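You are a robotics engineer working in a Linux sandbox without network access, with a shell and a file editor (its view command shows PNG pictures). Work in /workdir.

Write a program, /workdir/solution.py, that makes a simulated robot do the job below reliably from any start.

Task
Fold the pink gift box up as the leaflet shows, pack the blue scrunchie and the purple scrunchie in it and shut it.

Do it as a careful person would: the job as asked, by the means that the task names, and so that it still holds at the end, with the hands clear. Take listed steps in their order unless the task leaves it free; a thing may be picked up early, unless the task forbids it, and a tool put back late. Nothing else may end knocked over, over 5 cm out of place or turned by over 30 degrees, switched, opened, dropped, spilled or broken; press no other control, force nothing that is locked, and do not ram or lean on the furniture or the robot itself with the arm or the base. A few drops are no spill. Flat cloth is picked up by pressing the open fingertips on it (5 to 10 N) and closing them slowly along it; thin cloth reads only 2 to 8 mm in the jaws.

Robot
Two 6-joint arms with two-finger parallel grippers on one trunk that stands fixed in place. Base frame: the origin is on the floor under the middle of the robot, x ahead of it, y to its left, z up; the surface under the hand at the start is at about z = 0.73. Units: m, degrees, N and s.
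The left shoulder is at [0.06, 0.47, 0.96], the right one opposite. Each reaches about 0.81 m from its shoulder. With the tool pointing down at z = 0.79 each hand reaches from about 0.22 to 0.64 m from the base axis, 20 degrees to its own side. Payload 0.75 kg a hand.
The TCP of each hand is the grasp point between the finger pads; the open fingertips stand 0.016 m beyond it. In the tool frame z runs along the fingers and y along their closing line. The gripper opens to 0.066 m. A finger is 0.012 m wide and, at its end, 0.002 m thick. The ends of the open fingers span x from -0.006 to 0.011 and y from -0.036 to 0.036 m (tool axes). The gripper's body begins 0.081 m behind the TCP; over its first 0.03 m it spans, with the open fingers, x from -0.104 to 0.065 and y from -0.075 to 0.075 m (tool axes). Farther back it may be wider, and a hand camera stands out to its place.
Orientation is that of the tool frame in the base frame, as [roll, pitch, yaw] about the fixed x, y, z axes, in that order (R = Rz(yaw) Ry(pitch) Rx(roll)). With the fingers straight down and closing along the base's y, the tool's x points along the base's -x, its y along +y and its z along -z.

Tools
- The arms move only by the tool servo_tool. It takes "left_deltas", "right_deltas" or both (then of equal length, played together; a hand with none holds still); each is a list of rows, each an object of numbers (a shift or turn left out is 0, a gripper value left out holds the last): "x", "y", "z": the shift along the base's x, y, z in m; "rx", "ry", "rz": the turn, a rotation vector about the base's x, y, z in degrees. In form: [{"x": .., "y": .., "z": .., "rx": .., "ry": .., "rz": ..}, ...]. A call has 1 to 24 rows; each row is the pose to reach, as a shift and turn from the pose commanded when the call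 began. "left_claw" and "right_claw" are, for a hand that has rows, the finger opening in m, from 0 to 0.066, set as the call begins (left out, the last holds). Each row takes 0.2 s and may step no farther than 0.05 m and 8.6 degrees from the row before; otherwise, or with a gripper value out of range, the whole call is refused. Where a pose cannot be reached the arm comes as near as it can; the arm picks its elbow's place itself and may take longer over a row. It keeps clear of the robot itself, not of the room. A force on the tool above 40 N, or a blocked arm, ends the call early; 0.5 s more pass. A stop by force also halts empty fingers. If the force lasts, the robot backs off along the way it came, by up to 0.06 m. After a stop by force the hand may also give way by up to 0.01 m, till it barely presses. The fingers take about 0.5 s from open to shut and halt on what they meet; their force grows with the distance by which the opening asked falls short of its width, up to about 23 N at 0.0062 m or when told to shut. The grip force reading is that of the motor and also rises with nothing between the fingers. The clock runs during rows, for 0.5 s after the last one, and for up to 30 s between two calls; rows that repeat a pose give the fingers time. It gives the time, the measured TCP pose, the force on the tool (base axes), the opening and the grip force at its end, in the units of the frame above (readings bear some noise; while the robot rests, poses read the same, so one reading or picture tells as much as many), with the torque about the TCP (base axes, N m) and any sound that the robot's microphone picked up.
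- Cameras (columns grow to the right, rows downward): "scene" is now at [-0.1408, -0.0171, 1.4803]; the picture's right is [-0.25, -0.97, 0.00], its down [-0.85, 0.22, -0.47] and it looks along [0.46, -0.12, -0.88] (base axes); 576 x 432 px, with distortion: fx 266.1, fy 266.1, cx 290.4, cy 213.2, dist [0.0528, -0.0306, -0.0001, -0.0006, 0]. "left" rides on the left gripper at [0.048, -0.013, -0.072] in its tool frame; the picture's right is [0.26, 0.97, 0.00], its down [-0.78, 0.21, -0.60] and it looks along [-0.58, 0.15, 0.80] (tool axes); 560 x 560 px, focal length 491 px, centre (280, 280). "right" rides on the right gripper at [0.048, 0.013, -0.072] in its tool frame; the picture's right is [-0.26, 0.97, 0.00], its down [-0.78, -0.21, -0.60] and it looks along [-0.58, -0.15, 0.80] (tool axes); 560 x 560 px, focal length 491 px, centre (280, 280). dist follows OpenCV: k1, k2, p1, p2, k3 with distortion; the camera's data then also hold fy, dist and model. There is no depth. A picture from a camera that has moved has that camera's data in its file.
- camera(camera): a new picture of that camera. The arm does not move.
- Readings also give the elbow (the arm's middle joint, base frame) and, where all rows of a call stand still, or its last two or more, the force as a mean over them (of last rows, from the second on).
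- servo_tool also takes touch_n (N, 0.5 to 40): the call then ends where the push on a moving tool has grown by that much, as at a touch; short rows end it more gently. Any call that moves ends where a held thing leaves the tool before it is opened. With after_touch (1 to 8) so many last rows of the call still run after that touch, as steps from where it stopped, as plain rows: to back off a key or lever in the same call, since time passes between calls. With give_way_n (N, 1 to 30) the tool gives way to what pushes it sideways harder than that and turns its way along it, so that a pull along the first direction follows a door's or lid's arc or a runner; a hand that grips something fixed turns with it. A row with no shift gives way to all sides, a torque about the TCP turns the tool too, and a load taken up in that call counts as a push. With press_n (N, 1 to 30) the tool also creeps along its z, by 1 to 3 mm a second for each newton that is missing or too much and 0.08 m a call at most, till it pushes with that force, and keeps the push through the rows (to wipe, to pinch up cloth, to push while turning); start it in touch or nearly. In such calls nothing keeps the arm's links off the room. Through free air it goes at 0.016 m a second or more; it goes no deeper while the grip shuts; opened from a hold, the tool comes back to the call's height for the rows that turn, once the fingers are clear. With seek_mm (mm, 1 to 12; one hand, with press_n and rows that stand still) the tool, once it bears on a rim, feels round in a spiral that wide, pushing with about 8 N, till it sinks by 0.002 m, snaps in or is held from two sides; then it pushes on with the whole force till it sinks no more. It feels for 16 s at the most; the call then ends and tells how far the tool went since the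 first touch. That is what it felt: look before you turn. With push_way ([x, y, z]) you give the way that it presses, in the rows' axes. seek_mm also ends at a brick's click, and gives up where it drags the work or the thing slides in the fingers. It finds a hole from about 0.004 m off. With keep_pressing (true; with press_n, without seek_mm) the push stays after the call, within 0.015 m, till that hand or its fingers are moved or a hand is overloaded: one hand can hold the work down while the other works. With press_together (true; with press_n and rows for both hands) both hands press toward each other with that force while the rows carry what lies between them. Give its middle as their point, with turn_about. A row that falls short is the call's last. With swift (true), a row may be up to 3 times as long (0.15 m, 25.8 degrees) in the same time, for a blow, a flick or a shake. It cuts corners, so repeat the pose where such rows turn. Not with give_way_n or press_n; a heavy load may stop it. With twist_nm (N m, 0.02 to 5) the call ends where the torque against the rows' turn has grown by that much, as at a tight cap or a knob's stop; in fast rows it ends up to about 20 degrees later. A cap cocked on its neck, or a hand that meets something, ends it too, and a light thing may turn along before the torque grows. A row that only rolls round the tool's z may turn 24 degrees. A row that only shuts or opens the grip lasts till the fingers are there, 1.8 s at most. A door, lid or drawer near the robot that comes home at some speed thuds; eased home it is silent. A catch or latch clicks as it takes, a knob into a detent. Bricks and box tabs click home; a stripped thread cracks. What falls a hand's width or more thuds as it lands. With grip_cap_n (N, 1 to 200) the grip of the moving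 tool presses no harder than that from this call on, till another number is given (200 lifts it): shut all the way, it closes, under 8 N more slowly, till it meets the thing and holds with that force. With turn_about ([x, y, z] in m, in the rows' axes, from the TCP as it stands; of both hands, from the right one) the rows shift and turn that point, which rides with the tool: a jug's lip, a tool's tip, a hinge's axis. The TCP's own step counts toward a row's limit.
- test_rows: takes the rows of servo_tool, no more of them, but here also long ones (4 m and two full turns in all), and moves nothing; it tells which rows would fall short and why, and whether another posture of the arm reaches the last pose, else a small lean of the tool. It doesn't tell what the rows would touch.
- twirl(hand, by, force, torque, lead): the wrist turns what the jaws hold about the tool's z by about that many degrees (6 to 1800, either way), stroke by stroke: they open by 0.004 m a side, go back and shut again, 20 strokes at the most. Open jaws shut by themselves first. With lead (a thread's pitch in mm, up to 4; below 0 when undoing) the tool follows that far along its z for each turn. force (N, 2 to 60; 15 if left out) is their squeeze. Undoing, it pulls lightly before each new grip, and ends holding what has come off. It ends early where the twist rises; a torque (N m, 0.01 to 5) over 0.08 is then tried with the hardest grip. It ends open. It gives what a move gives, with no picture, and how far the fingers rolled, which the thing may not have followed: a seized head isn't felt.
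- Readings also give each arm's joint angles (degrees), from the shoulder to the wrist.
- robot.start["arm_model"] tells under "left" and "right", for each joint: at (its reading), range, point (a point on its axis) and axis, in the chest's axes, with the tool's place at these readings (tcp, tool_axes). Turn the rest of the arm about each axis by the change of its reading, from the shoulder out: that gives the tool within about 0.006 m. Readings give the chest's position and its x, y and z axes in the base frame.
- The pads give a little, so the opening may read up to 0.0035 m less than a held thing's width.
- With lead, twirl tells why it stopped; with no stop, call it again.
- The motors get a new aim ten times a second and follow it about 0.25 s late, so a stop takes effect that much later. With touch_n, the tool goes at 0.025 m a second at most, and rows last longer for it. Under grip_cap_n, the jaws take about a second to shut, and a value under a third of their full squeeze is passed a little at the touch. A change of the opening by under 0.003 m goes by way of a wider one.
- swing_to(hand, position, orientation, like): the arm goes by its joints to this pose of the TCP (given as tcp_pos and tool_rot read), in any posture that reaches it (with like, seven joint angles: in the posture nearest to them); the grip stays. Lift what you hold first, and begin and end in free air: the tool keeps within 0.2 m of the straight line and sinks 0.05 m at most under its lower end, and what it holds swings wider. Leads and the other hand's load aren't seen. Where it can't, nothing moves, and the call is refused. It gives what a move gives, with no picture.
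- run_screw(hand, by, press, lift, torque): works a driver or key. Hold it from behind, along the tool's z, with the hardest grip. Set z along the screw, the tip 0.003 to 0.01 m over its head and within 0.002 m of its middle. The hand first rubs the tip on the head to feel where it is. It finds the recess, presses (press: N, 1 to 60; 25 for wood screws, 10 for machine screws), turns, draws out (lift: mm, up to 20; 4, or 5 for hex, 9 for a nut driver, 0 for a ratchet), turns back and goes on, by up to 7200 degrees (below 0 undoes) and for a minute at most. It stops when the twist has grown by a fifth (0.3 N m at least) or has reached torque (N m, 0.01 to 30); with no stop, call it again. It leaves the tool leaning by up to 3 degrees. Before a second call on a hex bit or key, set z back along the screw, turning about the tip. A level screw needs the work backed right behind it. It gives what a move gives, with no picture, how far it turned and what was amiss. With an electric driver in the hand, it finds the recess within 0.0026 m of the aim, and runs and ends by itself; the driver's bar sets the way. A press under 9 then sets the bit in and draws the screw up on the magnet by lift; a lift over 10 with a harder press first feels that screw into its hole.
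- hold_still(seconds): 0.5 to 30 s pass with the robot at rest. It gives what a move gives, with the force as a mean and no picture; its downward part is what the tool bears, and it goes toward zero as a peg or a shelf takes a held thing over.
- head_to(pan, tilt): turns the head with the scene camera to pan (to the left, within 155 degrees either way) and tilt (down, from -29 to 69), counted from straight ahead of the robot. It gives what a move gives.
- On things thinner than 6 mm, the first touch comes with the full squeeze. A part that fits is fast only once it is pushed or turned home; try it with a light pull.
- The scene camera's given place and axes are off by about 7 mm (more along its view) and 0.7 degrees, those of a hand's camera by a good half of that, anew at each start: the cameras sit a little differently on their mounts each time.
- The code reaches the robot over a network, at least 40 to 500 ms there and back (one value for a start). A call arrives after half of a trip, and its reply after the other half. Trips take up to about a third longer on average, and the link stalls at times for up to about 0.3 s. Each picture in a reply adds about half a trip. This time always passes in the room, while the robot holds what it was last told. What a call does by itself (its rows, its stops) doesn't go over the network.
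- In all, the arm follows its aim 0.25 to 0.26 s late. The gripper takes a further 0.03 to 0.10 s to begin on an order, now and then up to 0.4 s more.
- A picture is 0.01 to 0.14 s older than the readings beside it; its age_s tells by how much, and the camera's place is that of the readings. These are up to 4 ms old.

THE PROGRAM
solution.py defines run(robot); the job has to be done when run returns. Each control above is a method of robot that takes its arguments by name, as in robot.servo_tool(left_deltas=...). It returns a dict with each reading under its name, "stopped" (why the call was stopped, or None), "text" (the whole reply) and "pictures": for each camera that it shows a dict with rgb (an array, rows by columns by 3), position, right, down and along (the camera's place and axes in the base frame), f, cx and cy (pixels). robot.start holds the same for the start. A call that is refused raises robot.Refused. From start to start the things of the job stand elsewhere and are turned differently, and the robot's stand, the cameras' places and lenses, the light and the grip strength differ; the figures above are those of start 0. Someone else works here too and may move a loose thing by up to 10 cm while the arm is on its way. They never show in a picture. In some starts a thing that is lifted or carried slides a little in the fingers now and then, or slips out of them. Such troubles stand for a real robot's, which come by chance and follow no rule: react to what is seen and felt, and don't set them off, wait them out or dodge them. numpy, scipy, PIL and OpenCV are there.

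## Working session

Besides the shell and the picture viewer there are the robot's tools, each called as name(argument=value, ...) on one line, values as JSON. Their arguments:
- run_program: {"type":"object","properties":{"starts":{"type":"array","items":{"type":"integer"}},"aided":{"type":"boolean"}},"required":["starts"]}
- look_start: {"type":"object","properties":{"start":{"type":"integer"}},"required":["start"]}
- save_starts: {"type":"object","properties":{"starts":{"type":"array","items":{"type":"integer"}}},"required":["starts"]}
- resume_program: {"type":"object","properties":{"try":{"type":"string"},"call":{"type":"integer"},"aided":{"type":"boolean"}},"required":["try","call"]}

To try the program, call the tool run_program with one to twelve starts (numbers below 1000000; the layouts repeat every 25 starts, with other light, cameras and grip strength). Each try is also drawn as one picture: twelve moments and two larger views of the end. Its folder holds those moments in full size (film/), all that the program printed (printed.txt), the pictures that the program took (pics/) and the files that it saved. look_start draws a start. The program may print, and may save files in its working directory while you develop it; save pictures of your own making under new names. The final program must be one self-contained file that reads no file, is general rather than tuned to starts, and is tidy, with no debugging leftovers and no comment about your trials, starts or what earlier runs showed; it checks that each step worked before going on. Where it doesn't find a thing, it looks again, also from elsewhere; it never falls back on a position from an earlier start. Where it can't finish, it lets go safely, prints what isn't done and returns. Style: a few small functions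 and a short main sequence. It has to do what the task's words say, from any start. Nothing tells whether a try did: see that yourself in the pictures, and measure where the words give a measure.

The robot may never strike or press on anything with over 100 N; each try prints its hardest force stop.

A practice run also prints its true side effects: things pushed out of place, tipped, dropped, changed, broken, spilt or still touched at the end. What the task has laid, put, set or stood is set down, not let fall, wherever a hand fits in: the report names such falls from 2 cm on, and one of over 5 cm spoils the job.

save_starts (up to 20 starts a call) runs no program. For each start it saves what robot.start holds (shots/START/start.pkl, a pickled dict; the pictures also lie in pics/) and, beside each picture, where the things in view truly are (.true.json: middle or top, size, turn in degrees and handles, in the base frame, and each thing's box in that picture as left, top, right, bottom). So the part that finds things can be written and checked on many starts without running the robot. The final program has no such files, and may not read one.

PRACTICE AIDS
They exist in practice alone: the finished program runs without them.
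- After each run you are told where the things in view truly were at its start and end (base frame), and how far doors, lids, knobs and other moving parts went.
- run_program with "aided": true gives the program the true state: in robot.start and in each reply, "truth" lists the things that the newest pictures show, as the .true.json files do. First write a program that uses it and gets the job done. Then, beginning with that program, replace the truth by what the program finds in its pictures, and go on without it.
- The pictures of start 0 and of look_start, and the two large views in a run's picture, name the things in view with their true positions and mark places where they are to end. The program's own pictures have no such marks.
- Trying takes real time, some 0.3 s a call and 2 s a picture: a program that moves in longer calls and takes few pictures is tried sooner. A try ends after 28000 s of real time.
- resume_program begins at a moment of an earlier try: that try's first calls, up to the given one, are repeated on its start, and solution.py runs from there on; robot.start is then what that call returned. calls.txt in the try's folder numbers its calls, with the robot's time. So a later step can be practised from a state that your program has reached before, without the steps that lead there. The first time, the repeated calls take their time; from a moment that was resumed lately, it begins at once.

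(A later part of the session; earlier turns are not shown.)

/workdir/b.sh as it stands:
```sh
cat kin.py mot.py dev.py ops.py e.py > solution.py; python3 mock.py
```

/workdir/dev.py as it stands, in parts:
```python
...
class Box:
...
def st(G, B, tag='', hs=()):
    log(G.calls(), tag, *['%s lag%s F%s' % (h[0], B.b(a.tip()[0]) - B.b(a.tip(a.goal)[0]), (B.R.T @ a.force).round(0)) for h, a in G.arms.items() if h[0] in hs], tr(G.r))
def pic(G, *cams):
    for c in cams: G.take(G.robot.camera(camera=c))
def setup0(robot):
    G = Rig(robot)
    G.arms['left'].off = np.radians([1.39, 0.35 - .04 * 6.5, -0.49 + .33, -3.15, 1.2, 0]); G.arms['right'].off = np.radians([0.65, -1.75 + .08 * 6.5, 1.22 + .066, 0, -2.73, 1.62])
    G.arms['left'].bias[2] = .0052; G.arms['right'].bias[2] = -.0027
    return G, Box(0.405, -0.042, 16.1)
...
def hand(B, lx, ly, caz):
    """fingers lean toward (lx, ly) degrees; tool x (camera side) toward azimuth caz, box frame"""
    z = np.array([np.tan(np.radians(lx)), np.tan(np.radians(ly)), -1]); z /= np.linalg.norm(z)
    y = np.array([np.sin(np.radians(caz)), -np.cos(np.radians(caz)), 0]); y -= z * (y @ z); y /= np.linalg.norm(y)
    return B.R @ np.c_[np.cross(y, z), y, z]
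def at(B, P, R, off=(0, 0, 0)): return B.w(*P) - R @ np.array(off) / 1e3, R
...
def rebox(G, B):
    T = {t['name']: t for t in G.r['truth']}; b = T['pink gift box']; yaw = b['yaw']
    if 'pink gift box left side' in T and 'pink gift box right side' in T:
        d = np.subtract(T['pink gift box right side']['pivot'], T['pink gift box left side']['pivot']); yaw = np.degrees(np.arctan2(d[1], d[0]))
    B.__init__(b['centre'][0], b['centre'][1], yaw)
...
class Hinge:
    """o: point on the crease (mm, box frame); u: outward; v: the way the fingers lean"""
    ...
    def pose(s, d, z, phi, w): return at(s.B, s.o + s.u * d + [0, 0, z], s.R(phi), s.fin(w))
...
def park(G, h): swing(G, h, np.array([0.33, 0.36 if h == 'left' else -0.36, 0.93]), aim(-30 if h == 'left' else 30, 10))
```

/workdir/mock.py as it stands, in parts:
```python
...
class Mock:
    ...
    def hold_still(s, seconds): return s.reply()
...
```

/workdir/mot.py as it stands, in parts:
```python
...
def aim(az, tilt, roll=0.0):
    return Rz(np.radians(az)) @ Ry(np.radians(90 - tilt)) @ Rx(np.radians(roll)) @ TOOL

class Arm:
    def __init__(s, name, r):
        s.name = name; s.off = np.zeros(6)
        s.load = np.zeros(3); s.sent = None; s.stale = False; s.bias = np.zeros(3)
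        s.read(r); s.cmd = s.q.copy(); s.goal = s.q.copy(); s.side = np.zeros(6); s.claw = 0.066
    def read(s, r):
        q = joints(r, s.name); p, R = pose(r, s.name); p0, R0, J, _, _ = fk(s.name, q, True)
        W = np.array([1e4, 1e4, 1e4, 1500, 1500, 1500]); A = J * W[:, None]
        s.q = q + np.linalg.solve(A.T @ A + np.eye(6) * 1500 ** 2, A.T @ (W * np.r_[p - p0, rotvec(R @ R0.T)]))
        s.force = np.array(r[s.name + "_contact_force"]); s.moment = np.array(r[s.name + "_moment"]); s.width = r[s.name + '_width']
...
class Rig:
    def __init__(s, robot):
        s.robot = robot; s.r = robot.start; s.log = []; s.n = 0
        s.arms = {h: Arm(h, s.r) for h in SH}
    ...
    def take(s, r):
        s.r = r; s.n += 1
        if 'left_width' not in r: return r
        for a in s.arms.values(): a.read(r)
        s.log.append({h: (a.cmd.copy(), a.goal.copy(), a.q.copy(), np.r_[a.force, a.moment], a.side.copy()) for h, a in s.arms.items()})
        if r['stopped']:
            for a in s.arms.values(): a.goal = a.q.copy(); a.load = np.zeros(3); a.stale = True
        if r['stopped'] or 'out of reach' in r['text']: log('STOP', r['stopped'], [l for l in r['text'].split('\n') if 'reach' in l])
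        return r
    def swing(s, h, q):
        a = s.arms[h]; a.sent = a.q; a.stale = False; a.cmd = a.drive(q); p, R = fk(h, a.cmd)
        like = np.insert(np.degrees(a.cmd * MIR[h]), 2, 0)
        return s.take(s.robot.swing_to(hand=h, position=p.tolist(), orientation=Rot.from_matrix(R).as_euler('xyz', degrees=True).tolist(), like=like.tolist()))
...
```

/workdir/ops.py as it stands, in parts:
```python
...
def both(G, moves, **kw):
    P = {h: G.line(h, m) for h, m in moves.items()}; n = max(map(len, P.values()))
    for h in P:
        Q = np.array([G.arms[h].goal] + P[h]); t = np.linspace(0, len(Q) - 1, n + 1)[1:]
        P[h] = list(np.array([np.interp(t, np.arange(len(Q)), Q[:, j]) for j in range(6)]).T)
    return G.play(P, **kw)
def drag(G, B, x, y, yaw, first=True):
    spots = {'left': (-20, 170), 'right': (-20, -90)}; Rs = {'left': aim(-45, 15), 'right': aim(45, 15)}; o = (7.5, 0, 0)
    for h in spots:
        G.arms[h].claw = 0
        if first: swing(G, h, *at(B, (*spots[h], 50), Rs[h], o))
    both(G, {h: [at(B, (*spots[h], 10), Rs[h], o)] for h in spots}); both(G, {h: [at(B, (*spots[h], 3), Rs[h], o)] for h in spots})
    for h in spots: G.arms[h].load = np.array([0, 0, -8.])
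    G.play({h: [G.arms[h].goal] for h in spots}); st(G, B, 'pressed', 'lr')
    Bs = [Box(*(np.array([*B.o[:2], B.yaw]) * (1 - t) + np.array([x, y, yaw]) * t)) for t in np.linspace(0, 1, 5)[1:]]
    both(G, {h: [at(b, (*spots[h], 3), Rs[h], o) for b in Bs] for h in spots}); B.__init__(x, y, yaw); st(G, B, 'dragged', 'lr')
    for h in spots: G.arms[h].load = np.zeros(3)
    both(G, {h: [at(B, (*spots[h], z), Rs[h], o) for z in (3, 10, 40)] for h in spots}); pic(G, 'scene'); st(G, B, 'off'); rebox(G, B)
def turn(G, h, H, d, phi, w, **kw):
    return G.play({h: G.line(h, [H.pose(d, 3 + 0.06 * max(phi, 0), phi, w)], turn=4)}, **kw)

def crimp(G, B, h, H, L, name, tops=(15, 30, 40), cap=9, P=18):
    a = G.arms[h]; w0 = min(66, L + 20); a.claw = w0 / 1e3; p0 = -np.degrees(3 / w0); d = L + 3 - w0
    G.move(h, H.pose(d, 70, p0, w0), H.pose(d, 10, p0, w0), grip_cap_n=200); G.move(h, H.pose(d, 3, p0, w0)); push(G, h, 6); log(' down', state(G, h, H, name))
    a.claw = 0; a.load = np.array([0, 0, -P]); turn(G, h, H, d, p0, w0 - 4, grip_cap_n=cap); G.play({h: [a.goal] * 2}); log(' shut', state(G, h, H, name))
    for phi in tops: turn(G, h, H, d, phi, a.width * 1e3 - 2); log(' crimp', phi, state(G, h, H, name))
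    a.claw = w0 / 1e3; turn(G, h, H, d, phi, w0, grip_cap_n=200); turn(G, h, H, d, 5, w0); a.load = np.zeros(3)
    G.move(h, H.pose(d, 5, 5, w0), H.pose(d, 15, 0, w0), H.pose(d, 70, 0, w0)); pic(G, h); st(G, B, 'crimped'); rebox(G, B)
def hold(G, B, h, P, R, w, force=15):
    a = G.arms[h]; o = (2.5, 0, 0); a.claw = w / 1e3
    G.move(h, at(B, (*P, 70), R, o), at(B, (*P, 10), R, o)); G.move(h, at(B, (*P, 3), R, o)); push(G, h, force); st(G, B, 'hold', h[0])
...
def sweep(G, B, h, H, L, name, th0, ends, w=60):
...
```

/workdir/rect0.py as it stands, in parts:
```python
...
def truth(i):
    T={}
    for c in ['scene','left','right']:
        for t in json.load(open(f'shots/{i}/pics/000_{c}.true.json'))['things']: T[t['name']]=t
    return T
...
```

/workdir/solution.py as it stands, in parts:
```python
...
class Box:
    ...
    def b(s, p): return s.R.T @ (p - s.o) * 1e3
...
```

```bash
cd /workdir; cat mock.py body.py; ls start0/pics runs | head -50
```

```text
import sys, pickle, json, os, numpy as np, runpy
exec(open('kin.py').read()); exec(open('body.py').read())
CLEAR = True
class Mock:
    class Refused(Exception): pass
    def __init__(s, k=0):
        s.start = pickle.load(open('shots/%d/start.pkl' % k, 'rb')); s.truth = json.load(open('shots/%d/pics/000_scene.true.json' % k))
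        if not isinstance(s.truth, list): s.truth = s.truth['things']
        s.start['truth'] = s.truth; s.P = {h: pose(s.start, h) for h in SH}; s.q = {h: joints(s.start, h) for h in SH}; s.w = {h: .066 for h in SH}; s.n = 0; s.capped = False
    def reply(s):
        s.n += 1; r = dict(stopped=None, text='', truth=s.truth, pictures={}, t=s.n)
        if s.n > 3000: raise SystemExit('too many calls')
        for h in SH:
            p, R = s.P[h]; p = p.copy(); p[2] += max(0, 0.732 - (p + R[:, 2] * .019)[2])
            q = ik(h, p, R, s.q[h])
            if q is None: print('MOCK out of reach', h, p); q = s.q[h]
            s.q[h] = q
            r.update({h + '_tcp_pos': p.tolist(), h + '_tool_rot': Rot.from_matrix(R).as_euler('xyz', degrees=True).tolist(), h + '_contact_force': [0, 0, 0], h + '_moment': [0, 0, 0], h + '_width': s.w[h] if s.w[h] or not s.capped else .055, h + '_grip_force': 0., h + '_joint angles': np.insert(np.degrees(q * MIR[h]), 2, 0).tolist()})
        return r
    def servo_tool(s, **k):
        hs = [h for h in SH if h + '_deltas' in k]; P0 = dict(s.P); msg = {}; worst = (99, '')
        assert len({len(k[h + '_deltas']) for h in hs}) == 1 and 1 <= len(k[hs[0] + '_deltas']) <= 24
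        if 'grip_cap_n' in k: s.capped = k['grip_cap_n'] < 100
        for h in hs:
            if h + '_claw' in k: assert 0 <= k[h + '_claw'] <= .066; s.w[h] = k[h + '_claw']
        for i in range(len(k[hs[0] + '_deltas'])):
            for h in hs:
                r = k[h + '_deltas'][i]; p0, R0 = P0[h]; pp, Rp = s.P[h]
                p = p0 + [r.get(c, 0) for c in 'xyz']; R = Rot.from_rotvec([r.get(c, 0) for c in ('rx', 'ry', 'rz')], degrees=True).as_matrix() @ R0
                if np.linalg.norm(p - pp) > .05 or Rot.from_matrix(R @ Rp.T).magnitude() > np.radians(8.6): raise s.Refused('row %d too long' % i)
                q = ik(h, p, R, s.q[h])
                if q is None: msg[h] = 'out of reach %s' % p
                else:
                    d = np.degrees(q)
                    if abs(d[4]) < 17 or d[4] > 122 or d[4] < -102 or abs(d[5]) > 170 or abs(d[3]) > 170 or d[1] > 67 or d[2] < 25: msg[h] = 'joints %s' % d.round()
                    s.q[h] = q
                s.P[h] = p, R
            if CLEAR: worst = min(worst, clear(s.q, s.w))
        if worst[0] < 12: msg['c'] = '%.0f mm %s' % worst
        if msg: print('MOCK', s.where(), msg)
        return s.reply()
    def where(s):
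        import traceback
        return '>'.join('%s:%d' % (f.name, f.lineno) for f in traceback.extract_stack() if f.filename.endswith('solution.py') and f.name not in ('play', 'move'))
    def swing_to(s, hand, position, orientation, like=None):
        s.P[hand] = np.array(position), Rot.from_euler('xyz', orientation, degrees=True).as_matrix()
        q1 = np.radians(np.array(like)[[0, 1, 3, 4, 5, 6]]) * MIR[hand]; q0 = s.q[hand]; worst = (99, '')
        for t in np.linspace(0, 1, 8): s.q[hand] = q0 + (q1 - q0) * t; worst = min(worst, clear(s.q, s.w))
        if worst[0] < 12: print('MOCK swing', s.where(), worst)
        return s.reply()
    def hold_still(s, seconds): return s.reply()
    def head_to(s, pan, tilt): return s.reply()
    def camera(s, camera): return dict(stopped=None, text='', truth=s.truth, pictures={camera: s.start['pictures'][camera]})
src = os.path.abspath('solution.py'); m = Mock(int(sys.argv[1]) if len(sys.argv) > 1 else 0); os.makedirs('tmp/mock', exist_ok=True); os.chdir('tmp/mock')
if os.path.exists('log.txt'): os.remove('log.txt')
ns = runpy.run_path(src); ns['run'].__globals__['rebox'] = lambda G, B: None; ns['run'](m); print('mock ok', m.n, 'calls')
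from scipy.spatial import cKDTree
def _box(x0,x1,y0,y1,z0,z1,st=7):
    g=np.array(np.meshgrid(*[np.linspace(a,b,int(abs(b-a)/st)+2) for a,b in((x0,x1),(y0,y1),(z0,z1))],indexing='ij')); m=np.ones(g.shape[1:],bool); m[1:-1,1:-1,1:-1]=False
    return g[:,m].T
PARTS={'rail':_box(-22,22,-75,75,-95,-130),'cube':_box(30,65,-22,22,-85,-110),'block':_box(-104,-55,-23,23,-100,-146),'stalk':_box(-60,-20,-15,15,-125,-160),'motor':_box(-25,25,-30,30,-130,-230)}
def fingers(w):
    P=[]
    for z in np.arange(0,96,4.):
        x0=-2.5-min(z,75)*.13; x1=7.5+min(z,64)*.43; t=2+z*.2
        for s in(-1,1): P+=[(x,s*(w/2+y),-z) for x in np.linspace(x0,x1,5) for y in(0,t)]
    return np.array(P)
def cloud(h,q,w):
    p,R,J,e,wr=fk(h,q,True); p=p+R[:,2]*.019
    C={k:p+v@R.T/1e3 for k,v in PARTS.items()}; C['finger']=p+fingers(w*1e3)@R.T/1e3
    d=(e-wr)/np.linalg.norm(e-wr); u=np.cross(d,[0,0,1]); u/=np.linalg.norm(u); v=np.cross(d,u)
    C['fore']=np.array([wr+d*t+.03*(u*np.cos(a)+v*np.sin(a)) for t in np.arange(-.02,.3,.012) for a in np.arange(0,6.28,.4)])
    return C
def clear(q,w):
    C={h:cloud(h,q[h],w[h]) for h in q}; out=[]
    names=list(C['left']); T=cKDTree(np.vstack(list(C['left'].values()))); lab=np.concatenate([[k]*len(v) for k,v in C['left'].items()])
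    for k,v in C['right'].items():
        d,i=T.query(v,distance_upper_bound=.03); j=d.argmin()
        if np.isfinite(d[j]): out.append((d[j]*1e3,'R %s - L %s'%(k,lab[i[j]])))
    for h in C:
        for k,v in C[h].items():
            if k!='finger': out.append(((v[:,2].min()-.733)*1e3,h+' '+k+' table'))
            out.append((np.hypot(np.maximum(v[:,0]-.175,0),np.maximum(v[:,2]-.835,0)).min()*1e3,h+' '+k+' plate'))
    return min(out)
runs:
003_start0
004_start0
005_start0
005_start12
005_start5
006_start0
007_start0
008_start0
009_start0
010_start0
011_start0
012_start0
013_start0
014_start0
015_start0
016_start0
017_start0
018_start0
019_start0
020_start0

start0/pics:
000_left.json
000_left.png
000_right.json
000_right.png
000_scene.json
000_scene.png
```

```bash
cd /workdir; cat rect0.py flat.py ba2.py; cat runs/020_start0/log.txt; ls runs/020_start0 runs/020_start0/film
```

```text
import pickle,json,numpy as np,cv2
from kin import *
def proj(c,P):
    X=(P-c['position'])@np.array([c['right'],c['down'],c['along']]).T
    x,y=X[...,0]/X[...,2],X[...,1]/X[...,2]
    if 'dist' in c:
        k1,k2,p1,p2,k3=c['dist'];r2=x*x+y*y;g=1+k1*r2+k2*r2*r2
        x,y=x*g+2*p1*x*y+p2*(r2+2*x*x),y*g+p1*(r2+2*y*y)+2*p2*x*y
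    return np.stack([c['f']*x+c['cx'],c['f']*y+c['cy']],-1)
def truth(i):
    T={}
    for c in ['scene','left','right']:
        for t in json.load(open(f'shots/{i}/pics/000_{c}.true.json'))['things']: T[t['name']]=t
    return T
if __name__=='__main__':
  gy,gx=np.mgrid[-0.16:0.16:0.0005,-0.2:0.3:0.0005]
  acc=None;ims=[]
  for i in (5,2,9,11,15,20,21,22,23,24):
    s=pickle.load(open(f'shots/{i}/start.pkl','rb'));b=truth(i)['pink gift box'];c=s['pictures']['scene']
    P=np.stack([gy,gx,gx*0+0.001],-1)@Rz(np.radians(b['yaw'])).T+b['centre']
    uv=proj(c,P).astype(np.float32); im=cv2.remap(c['rgb'],uv[...,0],uv[...,1],cv2.INTER_CUBIC).astype(np.float32)
    p=np.clip((im[...,0]-im[...,1])/(im.sum(-1)+30)*8,0,1)*np.clip((im[...,2]-im[...,1]*.8)/10,0,1)
    if acc is None: acc=p;W=np.eye(2,3,dtype=np.float32)
    else:
        sh,_=cv2.phaseCorrelate(acc,p); W=np.array([[1,0,sh[0]],[0,1,sh[1]]],np.float32)
        try: _,W=cv2.findTransformECC(acc,p,np.eye(2,3,dtype=np.float32),cv2.MOTION_AFFINE,(3,300,1e-6),None,15)
        except Exception: continue
    ims.append(cv2.warpAffine(im,W,im.shape[1::-1],flags=cv2.INTER_LINEAR+cv2.WARP_INVERSE_MAP)); print(i,W.round(3).ravel())
  cv2.imwrite('tmp/a.png',np.median(ims,0)[...,::-1])
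  im=np.ascontiguousarray(np.median(ims,0)[...,::-1]).astype(np.uint8)
  for k in range(0,1000,40): cv2.line(im,(k,0),(k,640),(0,0,0),1) if 0 else None; cv2.putText(im,str(int((k-400)/2)),(k-10,12),0,.35,(255,0,0)); im[::4,k]=(255,0,0)
  for k in range(0,640,40): cv2.putText(im,str(int((k-320)/2)),(0,k+4),0,.35,(255,0,0)); im[k,::4]=(255,0,0)
  cv2.imwrite('tmp/a.png',im)
import pickle,json,numpy as np,cv2
from kin import *
from rect0 import proj
from scipy.optimize import least_squares
from scipy.ndimage import map_coordinates as mc
np.set_printoptions(precision=2,suppress=True,linewidth=200)
HALF=[(0,271),(67,271),(75,231),(82,231),(82,224),(123,207),(123,172),(120,160),(113,145),(103,130),(93,122),(82,118),(82,113),(90,116),(123,116),(135,100),(136,61),(136,-61),(135,-102),(126,-119),(88.5,-119),(83,-120),(83,-167),(68,-167),(68,-170),(32,-170),(32,-167),(0,-167)]
def samples(half,step=4):
    P=[];N=[];I=[]
    for sg in (1,-1):
        for k,(a,b) in enumerate(zip(half[:-1],half[1:])):
            a,b=np.array(a,float),np.array(b,float);L=np.linalg.norm(b-a)
            if L<9: continue
            n=np.array([-(b-a)[1],(b-a)[0]])/L
            for t in np.linspace(2.5/L,1-2.5/L,max(2,int(L/step))):
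                P.append((a+(b-a)*t)*[sg,1]);N.append(n*[sg,1]);I.append((k,t))
    return np.array(P)/1e3,np.array(N),np.array(I)
def maps(rgb):
    f=cv2.GaussianBlur(rgb.astype(np.float32),(0,0),0.8); r,g,b=f[...,0],f[...,1],f[...,2]
    return (r-g)/(r+g+b+10)*3, f.mean(-1), (b-g)/(r+g+b+10)*3
def moved(c,x):
    R=Rot.from_rotvec(x[3:]).as_matrix(); d=dict(c); d['position']=c['position']+x[:3]
    for k in('right','down','along'): d[k]=R@c[k]
    return d
def fit(c,box,half=HALF):
    P,N,I=samples(half); pk,br,bl=maps(c['rgb']); x=np.zeros(6); Rb=Rz(box[2]); o=np.array([box[0],box[1],0.73])
    P3=np.c_[P,np.full(len(P),0.003)]@Rb.T+o; N3=np.c_[N,N[:,0]*0]@Rb.T
    away=((c['position']-P3)*N3).sum(1)>0; P3[away,2]-=0.003
    for rng in (70,50,30,18,10,6,4,4):
        cc=moved(c,x); uv=proj(cc,P3); t=proj(cc,P3+np.cross([0,0,1],N3)*1e-3)-uv; n=np.c_[-t[:,1],t[:,0]]; n/=np.linalg.norm(n,axis=1)[:,None]; n*=np.sign(((proj(cc,P3+N3*1e-3)-uv)*n).sum(1))[:,None]
        s=np.arange(-rng-4,rng+5); g=uv[:,None]+n[:,None]*s[:,None]
        S=lambda m: mc(m,[g[...,1],g[...,0]],order=1,cval=np.nan)
        p,b=S(pk),S(br)
        sc=np.where((b[:,8:]>60)&(b[:,:-8]>60)&(p[:,:-8]>.2)&(p[:,8:]<.13),p[:,3:-5]-p[:,5:-3],0); sc=np.nan_to_num(sc)*(1-.5*np.abs(s[4:-4])/rng)
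        k=sc.argmax(1); ok=(sc.max(1)>.02)&((P3-cc['position'])@cc['along']>.03)
        ii=np.arange(len(k))[:,None]; kk=np.clip(k[:,None]+np.arange(-2,3),0,sc.shape[1]-1); w=np.maximum(sc[ii,kk],0)**2; off=(w*s[4:-4][kk]).sum(1)/(w.sum(1)+1e-9)
        tg=uv+n*off[:,None]
        if ok.sum()<20: return None
        f=lambda x: np.r_[((proj(moved(c,x),P3[ok])-tg[ok])*n[ok]).sum(1)/max(rng/8,.7),x[:3]/.012,x[3:]/.07]
        r=least_squares(f,x,loss='cauchy',x_scale=.01); x=r.x
    e=r.fun[:-6]*.7; cov=np.linalg.inv(r.jac.T@r.jac)
    return x,e,ok,I,np.sqrt(np.diag(cov))
if __name__=='__main__':
    log=pickle.load(open('runs/004_start0/log.pkl','rb')); box=(0.405,-0.042,np.radians(16.1))
    gy,gx=np.mgrid[-0.15:0.15:0.00033,-0.18:0.28:0.00033]; G=np.stack([gy,gx,gx*0+0.003],-1)@Rz(box[2]).T+[box[0],box[1],.73]; ims=[];out=[]
    for h in('left','right'):
      for r,cmd,pics in log:
        if not pics: continue
        c=pics[h]; res=fit(c,box)
        if res is None: continue
        x,e,ok,I,sd=res; p,R=pose(r,h); dR=Rot.from_rotvec(x[3:]).as_matrix(); dp=c['position']+x[:3]+dR@(p-c['position'])-p
        print(h,ok.sum(),np.median(np.abs(e)).round(2),'tcp',dp*1e3,'rot(tool)',np.degrees(R.T@x[3:]),'sd',sd[:3]*1e3,np.degrees(sd[3:]),np.degrees(joints(r,h)).round(0))
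        if ok.sum()>60 and np.median(np.abs(e))<1.5:
            uv=proj(moved(c,x),G).astype(np.float32); im=cv2.remap(c['rgb'].astype(np.float32),uv[...,0],uv[...,1],cv2.INTER_LINEAR,borderValue=(np.nan,)*3)
            fm=cv2.dilate(cv2.morphologyEx((c['rgb'].mean(-1)<55).astype(np.uint8),cv2.MORPH_OPEN,np.ones((15,15))),np.ones((15,15)))
            bad=(cv2.remap(fm,uv[...,0],uv[...,1],0)>0)|(np.linalg.norm(G-c['position'],axis=-1)>.3)|((G-c['position'])@c['along']<.03); im[bad]=np.nan; ims.append(im.astype(np.float16))
    s=np.zeros(ims[0].shape);n=s*0
    for im in ims: s+=np.nan_to_num(im); n+=~np.isnan(im)
    im=np.ascontiguousarray((s/(n+1e-9))[...,::-1]*1.3).clip(0,255).astype(np.uint8)
    for sg in(1,-1): 
        for a,b in HALF: cv2.circle(im,(int((b+180)/.33),int((a*sg+150)/.33)),2,(255,0,0),-1)
    cv2.imwrite('tmp/a.png',im)
from ba import *
obs=pickle.load(open('tmp/obs0.pkl','rb')); box=(0.405,-0.042,np.radians(16.1)); P0,N,cnt=samp(CH)
V0=np.array([v for ch in CH for v in ch],float); G=[grav(o[0],o[1]) for o in obs]
def chains(V):
    o=[];k=0
    for ch in CH: o.append(V[k:k+len(ch)]);k+=len(ch)
    return o
def cam(o,g,a):
    h,q,(p,R),c=o[:4]; p0,R0=fk(h,q); p1,R1=fk(h,q+a[:6]+a[6:12]*g+a[18:24]*np.tanh(g/.02)); dR=R1@R0.T@R@Rot.from_rotvec(a[15:18]).as_matrix()@R.T
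    d=dict(c); d['position']=p+p1-p0+R1@R0.T@(c['position']-p+R@a[12:15])
    for k in('right','down','along'): d[k]=dR@c[k]
    return d
SIG=np.r_[[.04]*6,[.01,.01,.01,.1,.1,.1],[.004]*3,[.008]*3,[1e-5]*6]
def f(x,V=None,det=False):
    P=samp(chains(V0+x[48:].reshape(-1,2)),cnt)[0]@Rz(box[2])[:2,:2].T+box[:2]; out=[]
    for o,g in zip(obs,G):
        ok,tg,n,z=o[4]; a=x[:24] if o[0]=='left' else x[24:48]
        out.append(((proj(cam(o,g,a),np.c_[P[ok],z])-tg)*n).sum(1))
    if det: return out
    return np.r_[np.concatenate(out)/3,x[:24]/SIG,x[24:48]/SIG,x[48:]/1.5]
if __name__=='__main__':
    r=least_squares(f,np.zeros(48+V0.size),loss='soft_l1',x_scale=np.r_[SIG,SIG,np.ones(V0.size)]); x=r.x
    for a in(x[:24],x[24:48]): print('off',np.degrees(a[:6]),'flex deg/Nm',np.degrees(a[6:12]),'cam',a[12:15]*1e3,np.degrees(a[15:18]))
    print(np.array([np.sqrt(np.mean(e**2)) for e in f(x,det=True)]))
    print([c.round(1).tolist() for c in chains(V0+x[48:].reshape(-1,2))]); print(np.percentile(G,[5,50,95],axis=0))
    np.save('tmp/x0.npy',x)
5 pressed l lag[-1.   0.2 -0.2] F[ 2. -2. 10.] r lag[-2.5 -0.2 -0.2] F[ 2.  1. 12.] box [0.405, -0.042, 0.731] 16.0 t0 
6 dragged l lag[-6.5 -2.8 -0.4] F[-11.   8.  14.] r lag[ 1.1 -3.  -0.5] F[ 9.  6. -2.] box [0.407, -0.048, 0.732] 10.0 t0 
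8 off box [0.408, -0.047, 0.732] 9.0 t0 
11 pressed l lag[-1.   1.5 -0.3] F[ 1. -3. 13.] r lag[-0.4 -0.7 -0.1] F[ 5.  3. 13.] box [0.408, -0.048, 0.731] 9.0 t0 
12 dragged l lag[-4.4 -0.9 -0.4] F[-10.   8.  15.] r lag[ 2.1 -3.4 -0.5] F[10.  5. -1.] box [0.404, -0.049, 0.732] 8.0 t0 
14 off box [0.405, -0.05, 0.732] 8.0 t0 
 down 0.1/w65.2/g0/F13/[-13.5  -0.5   3. ]
 shut 0.1/w58.8/g9/F22/[-8.2 -0.3  2.4]
 crimp 15 21.6/w57.5/g8/F23/[-9.6  2.1  3.4]
 crimp 30 39.7/w55.6/g8/F24/[-10.    3.    5.2]
 crimp 40 51.9/w53.7/g8/F25/[-10.3   3.8   5.9]
28 crimped box [0.405, -0.048, 0.731] 8.0 t0 Ls=22
STOP None ['right hand out of reach, approached as far as the arm can: row 12 (row 12: joint 2 at its end (1 is at the shoulder); short by 0.01 m and 0.0 degrees)']
 down -0.1/w65.8/g0/F8/[-19.1  -3.9   6.9]
STOP None ['right hand out of reach, approached as far as the arm can: row 1 (row 1: joint 2 at its end (1 is at the shoulder); short by 0.022 m and 3.0 degrees)']
 shut -0.1/w19.5/g2/F6/[ 7.2 -6.7  4.8]
 crimp 15 -0.0/w0.0/g18/F-5/[-11.4  -6.4   7.1]
 crimp 28 -0.0/w0.0/g19/F-5/[-20.9  -7.7   5.6]
 crimp 38 -0.0/w0.0/g18/F-6/[-20.   -7.    5.4]
40 crimped box [0.365, -0.044, 0.732] 3.0 t0 
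44 hold l lag[-0.2 -0.2 -0.2] F[-1. -0. 16.] box [0.365, -0.044, 0.731] 3.0 t0 Ls=22
46  sweep 42 r lag[ 8.9  5.8 31.3] F[13.  9. -4.] box [0.365, -0.044, 0.731] 3.0 t0 Ls=22
47  sweep 90 r lag[ 8.3  4.6 31.7] F[11.  8. -3.] box [0.365, -0.044, 0.731] 3.0 t0 Ls=22
48  sweep 140 r lag[ 7.9  4.3 31.4] F[11.  8. -3.] box [0.365, -0.044, 0.731] 3.0 t0 Ls=22
49  sweep 160 r lag[ 4.7  1.9 30.6] F[3. 1. 4.] box [0.365, -0.044, 0.731] 3.0 t0 Ls=22
50  end 160 l lag[-0.1 -0.4 -0.3] F[-3.  4. 20.] r lag[ 4.3  1.9 29.8] F[2. 0. 3.] box [0.365, -0.044, 0.731] 3.0 t0 Ls=22
52  rest box [0.365, -0.044, 0.731] 3.0 t0 Ls=22
54  end 170 l lag[-0.1 -0.4 -0.3] F[-2.  4. 20.] r lag[ 6.5  4.  31.2] F[3. 1. 3.] box [0.365, -0.044, 0.731] 3.0 t0 Ls=22
56  rest box [0.365, -0.044, 0.731] 3.0 t0 Ls=22
58  end 180 l lag[-0.1 -0.4 -0.3] F[-3.  2. 19.] r lag[ 6.7  4.3 30.7] F[4. 1. 2.] box [0.365, -0.044, 0.731] 3.0 t0 Ls=22
60  rest box [0.365, -0.044, 0.731] 3.0 t0 Ls=22
64  sweep 42 r lag[ 6.8  4.4 30.1] F[-1. -1. -6.] box [0.365, -0.044, 0.731] 3.0 t0 Ls=22
65  sweep 90 r lag[ 6.9  2.4 29.6] F[-7. -7.  0.] box [0.365, -0.044, 0.731] 3.0 t0 Ls=22
66  sweep 140 r lag[ 6.7  3.3 30. ] F[-7. -6.  2.] box [0.365, -0.044, 0.731] 3.0 t0 Ls=22
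67  sweep 160 r lag[ 5.2  2.8 30. ] F[-6. -6.  2.] box [0.365, -0.044, 0.731] 3.0 t0 Ls=22
68  end 175 l lag[-0.  -0.5 -0.3] F[-1.  2. 19.] r lag[ 5.6  2.7 30.5] F[-6. -6.  3.] box [0.365, -0.044, 0.731] 3.0 t0 Ls=22
70  rest box [0.365, -0.044, 0.731] 3.0 t0 Ls=22
73 wait box [0.365, -0.044, 0.731] 3.0 t0 Ls=22
runs/020_start0:
calls.txt
film
film.png
log.txt
pics
printed.txt
solution.py

runs/020_start0/film:
00_0s.png
01_10s.png
02_16s.png
03_21s.png
04_33s.png
05_45s.png
06_57s.png
07_69s.png
08_79s.png
09_85s.png
10_91s.png
11_112s.png
```

View /workdir/start0/pics/000_scene.png

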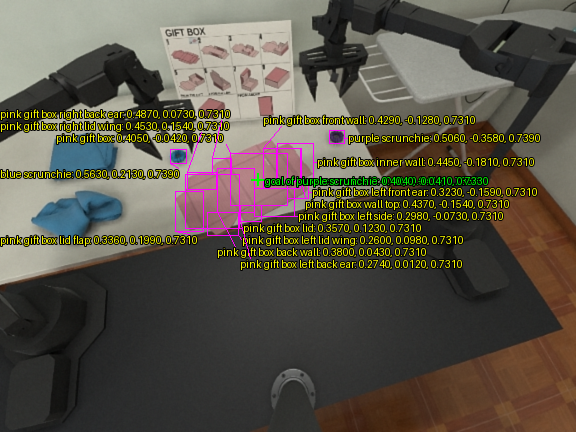

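```bash
cd /workdir; python3 - <<'E'
from rect0 import *
for i in range(25):
    T=truth(i); b=T['pink gift box']
    o=[(k,np.round(v.get('centre',v.get('top',[0]*3))[:2],2).tolist()) for k,v in T.items() if not k.startswith('pink')]
    print(i,b['centre'][:2],b['yaw'],o)
E
for r in 017 018 019; do echo == $r; sed -n '/^def run/,$p' runs/${r}_start0/solution.py; head -c 2500 runs/${r}_start0/log.txt; done
```

```text
0 [0.405, -0.042] 16.0 [('blue scrunchie', [0.56, 0.21]), ('purple scrunchie', [0.51, -0.36])]
1 [0.421, 0.004] 46.0 [('blue scrunchie', [0.61, 0.21]), ('purple scrunchie', [0.29, -0.22])]
2 [0.457, -0.037] 17.0 [('blue scrunchie', [0.64, 0.21]), ('purple scrunchie', [0.59, -0.32]), ('blue shorts', [0.45, 0.52])]
3 [0.387, -0.13] 11.0 [('blue scrunchie', [0.4, 0.2]), ('purple scrunchie', [0.4, -0.39])]
4 [0.296, -0.01] 14.0 [('blue scrunchie', [0.49, 0.25]), ('purple scrunchie', [0.5, -0.23]), ('leaflet', [0.7, 0.03])]
5 [0.462, -0.011] 9.0 [('blue scrunchie', [0.5, 0.38]), ('purple scrunchie', [0.55, -0.27])]
6 [0.414, 0.01] -24.0 [('blue scrunchie', [0.43, 0.4]), ('purple scrunchie', [0.55, -0.28])]
7 [0.402, -0.063] 33.0 [('blue scrunchie', [0.48, 0.18]), ('purple scrunchie', [0.34, -0.37])]
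8 [0.424, -0.109] -8.0 [('blue scrunchie', [0.6, 0.13]), ('purple scrunchie', [0.5, -0.37])]
9 [0.432, -0.013] 23.0 [('blue scrunchie', [0.49, 0.32]), ('purple scrunchie', [0.56, -0.31])]
10 [0.338, 0.017] 42.0 [('blue scrunchie', [0.4, 0.25]), ('purple scrunchie', [0.37, -0.26]), ('leaflet', [0.68, -0.06])]
11 [0.396, -0.097] 14.0 [('blue scrunchie', [0.48, 0.37]), ('purple scrunchie', [0.46, -0.32])]
12 [0.372, 0.119] 168.0 [('blue scrunchie', [0.44, 0.36]), ('purple scrunchie', [0.37, -0.21])]
13 [0.374, -0.03] 22.0 [('blue scrunchie', [0.31, 0.31]), ('purple scrunchie', [0.3, -0.31]), ('leaflet', [0.65, -0.08])]
14 [0.367, -0.076] 165.0 [('blue scrunchie', [0.44, 0.24]), ('purple scrunchie', [0.39, -0.4]), ('leaflet', [0.63, -0.16])]
15 [0.456, 0.099] 14.0 [('blue scrunchie', [0.62, 0.32]), ('purple scrunchie', [0.6, -0.16])]
16 [0.317, -0.016] 3.0 [('blue scrunchie', [0.57, 0.28]), ('purple scrunchie', [0.31, -0.24]), ('blue shorts', [0.3, 0.57]), ('leaflet', [0.64, -0.04]), ('folded blue shorts', [0.54, 0.56])]
17 [0.399, -0.029] 172.0 [('blue scrunchie', [0.44, 0.27]), ('purple scrunchie', [0.65, -0.21])]
18 [0.434, -0.084] 30.0 [('blue scrunchie', [0.33, 0.33]), ('purple scrunchie', [0.56, -0.29])]
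19 [0.343, 0.157] -171.0 [('blue scrunchie', [0.53, 0.4]), ('purple scrunchie', [0.39, -0.18]), ('blue shorts', [0.35, 0.67])]
20 [0.395, 0.099] -176.0 [('blue scrunchie', [0.39, 0.35]), ('purple scrunchie', [0.33, -0.27])]
21 [0.451, 0.027] -15.0 [('blue scrunchie', [0.54, 0.46]), ('purple scrunchie', [0.33, -0.21])]
22 [0.405, 0.018] -19.0 [('blue scrunchie', [0.39, 0.35]), ('purple scrunchie', [0.43, -0.28])]
23 [0.457, 0.003] -14.0 [('blue scrunchie', [0.67, 0.28]), ('purple scrunchie', [0.36, -0.3]), ('blue shorts', [0.4, 0.57])]
24 [0.398, 0.094] -172.0 [('blue scrunchie', [0.39, 0.4]), ('purple scrunchie', [0.38, -0.23])]
== 017
def run(robot):
    G, B = setup0(robot); park(G, 'left'); h = 'right'
    swing(G, 'right', *at(B, (-105, 0, 60), hand(B, 0, 20, -90))); G.take(robot.camera(camera='scene'))
    H = Hinge(B, (-86.5, 0), (-1, 0), (0, 1), 10); name = 'left side'
    z = crimp(G, B, h, H, 49, name, (15, 30, 42))
    G.take(robot.hold_still(seconds=10)); st(G, B, 'wait')
    for phi in (5, 20, 30):
        rebox(G, B); bend(G, B, h, H, 49, name, z, phi); G.take(robot.camera(camera='scene')); G.take(robot.hold_still(seconds=10)); st(G, B, 'wait')
    G.take(robot.hold_still(seconds=30)); st(G, B, 'wait')
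landed 2.8205110208779915 cmd 1.5 [ -5.3 -10.3  12.5]
left side cap 10 P 16 w 61.5 15:21.7/w60.0/g9/F18/z6.1 30:39.2/w54.7/g8/F21/z7.8 42:51.7/w51.5/g8/F25/z9.0
STOP stopped in row 2 (right hand): the held thing left the tool; the commanded pose is now the measured one []
20 after l lag[-0.2  0.1 -0.1] F[ 2. -1.  0.] r lag[ 3.4  3.9 11.1] F[ 9.  8. -3.] box [0.415, -0.037, 0.731] 17.0 t0 Ls=22
21 wait l lag[-0.4  0.1 -0.4] F[ 1. -0.  0.] r lag[ 2.4  3.4 11.9] F[ 7.  6. -4.] box [0.415, -0.037, 0.731] 17.0 t0 Ls=22
23 pinched w12.8 g23 l lag[-0.4  0.2 -0.4] F[-0. -0. -0.] r lag[0.4 1.4 8.6] F[-5. -2.  6.] box [0.428, -0.031, 0.731] 17.0 t0 Ls=22
25 bent 5 w9.7 l lag[-0.4  0.2 -0.4] F[ 0. -1. -0.] r lag[ 4.   5.8 15.2] F[-12.  -7.   7.] box [0.454, -0.025, 0.731] 15.0 t0 Ls=29
26 free l lag[-0.4  0.2 -0.4] F[0. 0. 0.] r lag[2.4 4.8 9.9] F[-2. -2. -5.] box [0.454, -0.025, 0.731] 15.0 t0 Ls=23
27 wait l lag[-0.2  0.1 -0.4] F[-0. -0. -0.] r lag[ 3.7  6.  14.3] F[ 4.  3. -3.] box [0.454, -0.025, 0.731] 15.0 t0 Ls=23
29 pinched w13.6 g23 l lag[-0.2  0.1 -0.3] F[-1.  0.  0.] r lag[1.  3.  8.8] F[-1.  0.  6.] box [0.467, -0.02, 0.731] 16.0 t0 Ls=23
31 bent 20 w0.0 l lag[-0.2  0.1 -0.3] F[-1.  0.  0.] r lag[2.4 4.5 9.9] F[-15.  -8.   3.] box [0.499, -0.011, 0.732] 16.0 t0 Ls=14
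32 free l lag[-0.2  0.1 -0.3] F[0. 1. 0.] r lag[ 4.4  3.2 10.2] F[-2. -2. -5.] box [0.512, -0.002, 0.732] 19.0 t0 Ls=17 Lw=1
33 wait l lag[-0.2  0.2 -0.2] F[0. 0. 0.] r lag[ 5.8  4.6 14.9] F[ 2.  2. -4.] box [0.512, -0.002, 0.732] 19.0 t0 Ls=17 Lw=1
35 pinched w0.0 g17 l lag[-0.2  0.2 -0.2] F[-0.  0.  1.] r lag[2.8 0.8 6.3] F[4. 3. 2.] box [0.535, 0.009, 0.732] 18.0 t0 Ls=17 Lw=1
== 018
def run(robot):
    G, B = setup0(robot); park(G, 'left'); h = 'right'
    swing(G, 'right', *at(B, (-105, 0, 60), hand(B, 0, 20, -90))); G.take(robot.camera(camera='scene'))
    H = Hinge(B, (-86.5, 0), (-1, 0), (0, 1), 10); name = 'left side'
    z = crimp(G, B, h, H, 49, name, (20, 38), hold=20)
    G.take(robot.hold_still(seconds=10)); st(G, B, 'wait')
    crimp2(G, B, h, H, 49, name, z, (10, 20, 28, 34, 40, 40), (10, 15, 23))
    G.take(robot.hold_still(seconds=10)); st(G, B, 'wait')
    crimp2(G, B, h, H, 49, name, z, (10, 20, 28, 34, 40, 40), (10, 15, 23), hold=10)
    G.take(robot.hold_still(seconds=30)); st(G, B, 'wait')
landed 2.8205110208779915 cmd 1.5 [ -5.3 -10.3  12.5]
 crimp 20 28.0/w59.4/g9/F19/[-14.7   1.2   6.5]
 crimp 38 46.6/w51.5/g7/F22/[-9.6  3.   8.7]
 held 41.7/w46.1/g9/F19/[-6.1  4.2  8.6]
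18 after r lag[0.1 1.1 0.7] F[ 9.  5. -3.] box [0.42, -0.036, 0.732] 16.0 t0 Ls=20
19 wait r lag[-0.6  0.7  1.6] F[ 4.  4. -3.] box [0.42, -0.036, 0.732] 16.0 t0 Ls=20
 shut 20.2/w56.0/g9/F20/[-12.1  -1.8   5.6]
 crimp2 10 33.9/w54.6/g9/F21/[-12.3  -0.6   6.1]
 crimp2 20 46.7/w52.8/g9/F20/[-12.7   0.2   6.9]
 crimp2 28 56.4/w50.4/g9/F24/[-12.7   1.3   7.7]
 crimp2 34 63.4/w48.6/g8/F22/[-12.8   2.2   8.2]
 crimp2 40 67.1/w46.7/g9/F22/[-12.1   2.8   8.7]
 crimp2 40 66.9/w46.6/g9/F22/[-12.    2.9   8.7]
 cap 10 66.6/w46.3/g8/F24/[-11.7   3.1   8.7]
 cap 15 60.4/w41.8/g14/F24/[-9.1  3.5  9.1]
 cap 23 60.6/w41.1/g21/F24/[-9.1  3.7  9.6]
33 after r lag[-1.2 -0.2  1.4] F[ 9.  7. -4.] box [0.438, -0.029, 0.732] 16.0 t0 Ls=35
34 wait r lag[-2.2  0.2  3. ] F[ 5.  4. -3.] box [0.438, -0.029, 0.732] 16.0 t0 Ls=35
 shut 60.1/w33.4/g8/F16/[-7.1 -3.8  5.6]
 crimp2 10 98.1/w14.5/g8/F20/[-6.8 -2.2  6.2]
 crimp2 20 112.3/w12.7/g9/F24/[-14.3   2.6   6.9]
 crimp2 28 131.7/w10.0/g9/F22/[-15.6   3.9   7.8]
== 019
def run(robot):
    G, B = setup0(robot); drag(G, B, 0.38, -0.02, 0); park(G, 'left'); h = 'right'
    H = Hinge(B, (-86.5, -10), (-1, 0), (0, 1), 20); swing(G, h, *H.pose(0, 70, 0, 0))
    fold(G, B, h, H, 49, 'left side', (10, 20, 30, 40))
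    H = Hinge(B, (86.5, -10), (1, 0), (0, 1), 15)
    fold(G, B, h, H, 49, 'right side', (35,))
    G.take(robot.hold_still(seconds=20)); st(G, B, 'wait')
5 pressed l lag[-1.2  0.7 -0.2] F[ 3. -4. 15.] r lag[-2.6 -1.8 -0.2] F[-3. -2. 12.] box [0.405, -0.042, 0.731] 16.0 t0 
6 dragged l lag[-2.6 -0.3  0.4] F[ 4. -7.  1.] r lag[ 2.5 -3.6 -0.3] F[ 9.  6. -0.] box [0.39, -0.024, 0.732] 6.0 t0 
8 off box [0.39, -0.023, 0.732] 5.0 t0 
 down 0.0/w65.7/g0/F16/[-12.8  -1.6   3.1]
 shut 0.1/w60.6/g9/F29/[-8.2 -1.   2.9]
 crimp 15 20.9/w57.4/g8/F23/[-9.   1.9  3.6]
 crimp 30 39.7/w55.2/g8/F22/[-8.7  3.3  5.1]
 crimp 42 46.6/w47.0/g3/F20/[-4.4  4.2  6.6]
 back 21.4/w65.9/g0/F8/[-11.7   0.2   3.1]
 shut 20.8/w42.9/g9/F15/[-5.5 -0.2  2.7]
 crimp 15 39.1/w42.5/g8/F22/[-6.8  3.2  3.6]
 crimp 30 54.4/w41.9/g8/F21/[-7.6  4.3  5.2]
 crimp 42 67.0/w41.3/g9/F23/[-8.4  5.   6.5]
 back 31.1/w65.5/g0/F6/[-15.5  -1.6   3.2]
 shut 38.9/w41.2/g5/F12/[-7.3 -1.2  2.8]
 crimp 15 90.3/w13.2/g3/F13/[-3.9 -0.3  4.1]
 pinch 98.2/w2.1/g23/F-5/[-2.2  1.5  5.8]
32  top 10 98.0/w2.0/g23/F-5/[-1.2  1.2  6.2] r lag[-0.5  1.2  0.5] F[ 9.  8. -5.] box [0.389, -0.024, 0.733] 4.0 t1 Ls=98
34 free box [0.396, -0.024, 0.732] 5.0 t0 Ls=52
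 pinch 98.6/w2.0/g23/F9/[-4.8  3.1 11. ]
36  top 20 108.0/w2.0/g23/F7/[-6.1  3.8 11.1] r lag[3.7 3.8 5.8] F[-6. -7.  7.] box [0.391, -0.024, 0.731] 4.0 t0 Ls=108
38 free box [0.393, -0.023, 0.731] 4.0 t0 Ls=57
 pinch 98.8/w2.0/g23/F7/[-3.6  2.8  9.5]
40  top 30 118.4/w2.0/g23/F6/[-4.8  3.2  9.3] r lag[1.7 3.1 4.5] F[-8. -7.  6.] box [0.389, -0.023, 0.732] 5.0 t0 Ls=118
42 free box [0.389, -0.022, 0.732] 5.0 t0 Ls=62
 pinch 99.5/w2.0/g23/F6/[-4.2  2.6  9.2]
44  top 40 128.3/w2.0/g23/F7/[-6.5  4.1  9.1] r lag[2.9 4.  4.9] F[-9. -7.  7.] box [0.39, -0.021, 0.731] 4.0 t0 Ls=128
46 free box [0.39, -0.019, 0.732] 5.0 t0 Ls=68
48 up box [0.39, -0.019, 0.732] 5.0 t0 Ls=68
STOP None ['right hand out of reach, approached as far as the arm can: row 11 (row 11: joint 2 at its end (1 is at the shoulder); short by 0.02 m and 0.0 degrees)']
 down 0.5/w66.0/g0/F3/[-21.5  -6.7  11.1]
 shut -0.1/w23.2/g2/F9/[  2.  -11.    5.2]
 pinch -0.0/w0.0/g18/F-4/[-5.2 -1.5 27.6]
55  top 35 -0.0/w0.0/g18/F-6/[-3.2 -1.8 25.8] r lag[-0.6 -1.8 20.6] F[ 8.  9. -6.] box [0.36, -0.02, 0.732] 3.0 t0 Ls=67
57 free box [0.36, -0.02, 0.732] 3.0 t0 Ls=67
59 up box [0.36, -0.02, 0.732] 3.0 t0 Ls=67
60 wait box [0.36, -0.02, 0.732] 3.0 t0 Ls=67
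```

```bash
cd /workdir; python3 - <<'E'
import re
s=open('mot.py').read()
s=s.replace("""        if r['stopped']:
            for a""","""        if r['stopped'] or 'out of reach' in r['text']:
            for a""")
open('mot.py','w').write(s)
s=open('ops.py').read()
i=s.index('def drag'); j=s.index('def turn')
s=s[:i]+'''def drag(G, B, x, y, yaw, first=True, sx=1):
    spots = {'left': np.array([sx * 86., 232]), 'right': np.array([-sx * 90., -127])}; out = {'left': np.array([sx * 8., 14]), 'right': np.array([-sx * 10., -10])}
    Rs = {'left': aim(-45, 12), 'right': aim(45, 12)}; o = (5, 0, 0)
    for h in spots:
        G.arms[h].claw = 0
        if first: swing(G, h, *at(B, (*(spots[h] + out[h]), 50), Rs[h], o))
    both(G, {h: [at(B, (*(spots[h] + out[h]), 8), Rs[h], o)] for h in spots}); both(G, {h: [at(B, (*(spots[h] + out[h]), 0), Rs[h], o)] for h in spots})
    for h in spots: G.arms[h].load = np.array([0, 0, -3.])
    both(G, {h: [at(B, (*spots[h], 0), Rs[h], o)] for h in spots}); st(G, B, 'caged', 'lr')
    Bs = [Box(*(np.array([*B.o[:2], B.yaw]) * (1 - t) + np.array([x, y, yaw]) * t)) for t in np.linspace(0, 1, 9)[1:]]
    both(G, {h: [at(b, (*spots[h], 0), Rs[h], o) for b in Bs] for h in spots}); B.__init__(x, y, yaw); st(G, B, 'dragged', 'lr')
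    for h in spots: G.arms[h].load = np.zeros(3)
    both(G, {h: [at(B, (*(spots[h] + out[h]), z), Rs[h], o) for z in (2, 10, 50)] for h in spots}); pic(G, 'scene'); st(G, B, 'off'); rebox(G, B)
'''+s[j:]
open('ops.py','w').write(s)
E
cat > e.py <<'E'
def run(robot):
    G, B = setup0(robot); drag(G, B, 0.38, -0.10, 0); park(G, 'left'); h = 'right'
    H = Hinge(B, (-86.5, -20), (-1, 0), (0, 1), 15); swing(G, h, *H.pose(0, 70, 0, 0))
    crimp(G, B, h, H, 49, 'left side')
    crimp(G, B, h, Hinge(B, (86.5, -20), (1, 0), (0, 1), 12), 49, "right side", (15, 28, 38))
    R = hand(B, 0, -40, 180); swing(G, 'left', *at(B, (0, 80, 70), R)); hold(G, B, 'left', (0, 50), R, 0)
    sweep(G, B, h, Hinge(B, (86.5, -45), (1, 0), (0, 1), 20), 49, 'right side', 18, (160, 170, 180))
    sweep(G, B, h, Hinge(B, (-86.5, -45), (-1, 0), (0, 1), 15), 49, 'left side', 18, (175,))
    G.take(robot.hold_still(seconds=20)); st(G, B, 'wait')
E
sh b.sh
```

```text
MOCK run:244>drag:212>both:201 {'right': 'joints [ 46.  21. 132.  -2.  16.   2.]'}
MOCK run:244>drag:214>both:201 {'right': 'joints [ 46.  17. 135.  -2.  17.   2.]'}
MOCK run:248>hold:227>push:181 {'c': '-0 mm left rail table'}
MOCK run:250>sweep:235 {'c': '12 mm right rail plate'}
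mock ok 58 calls
```

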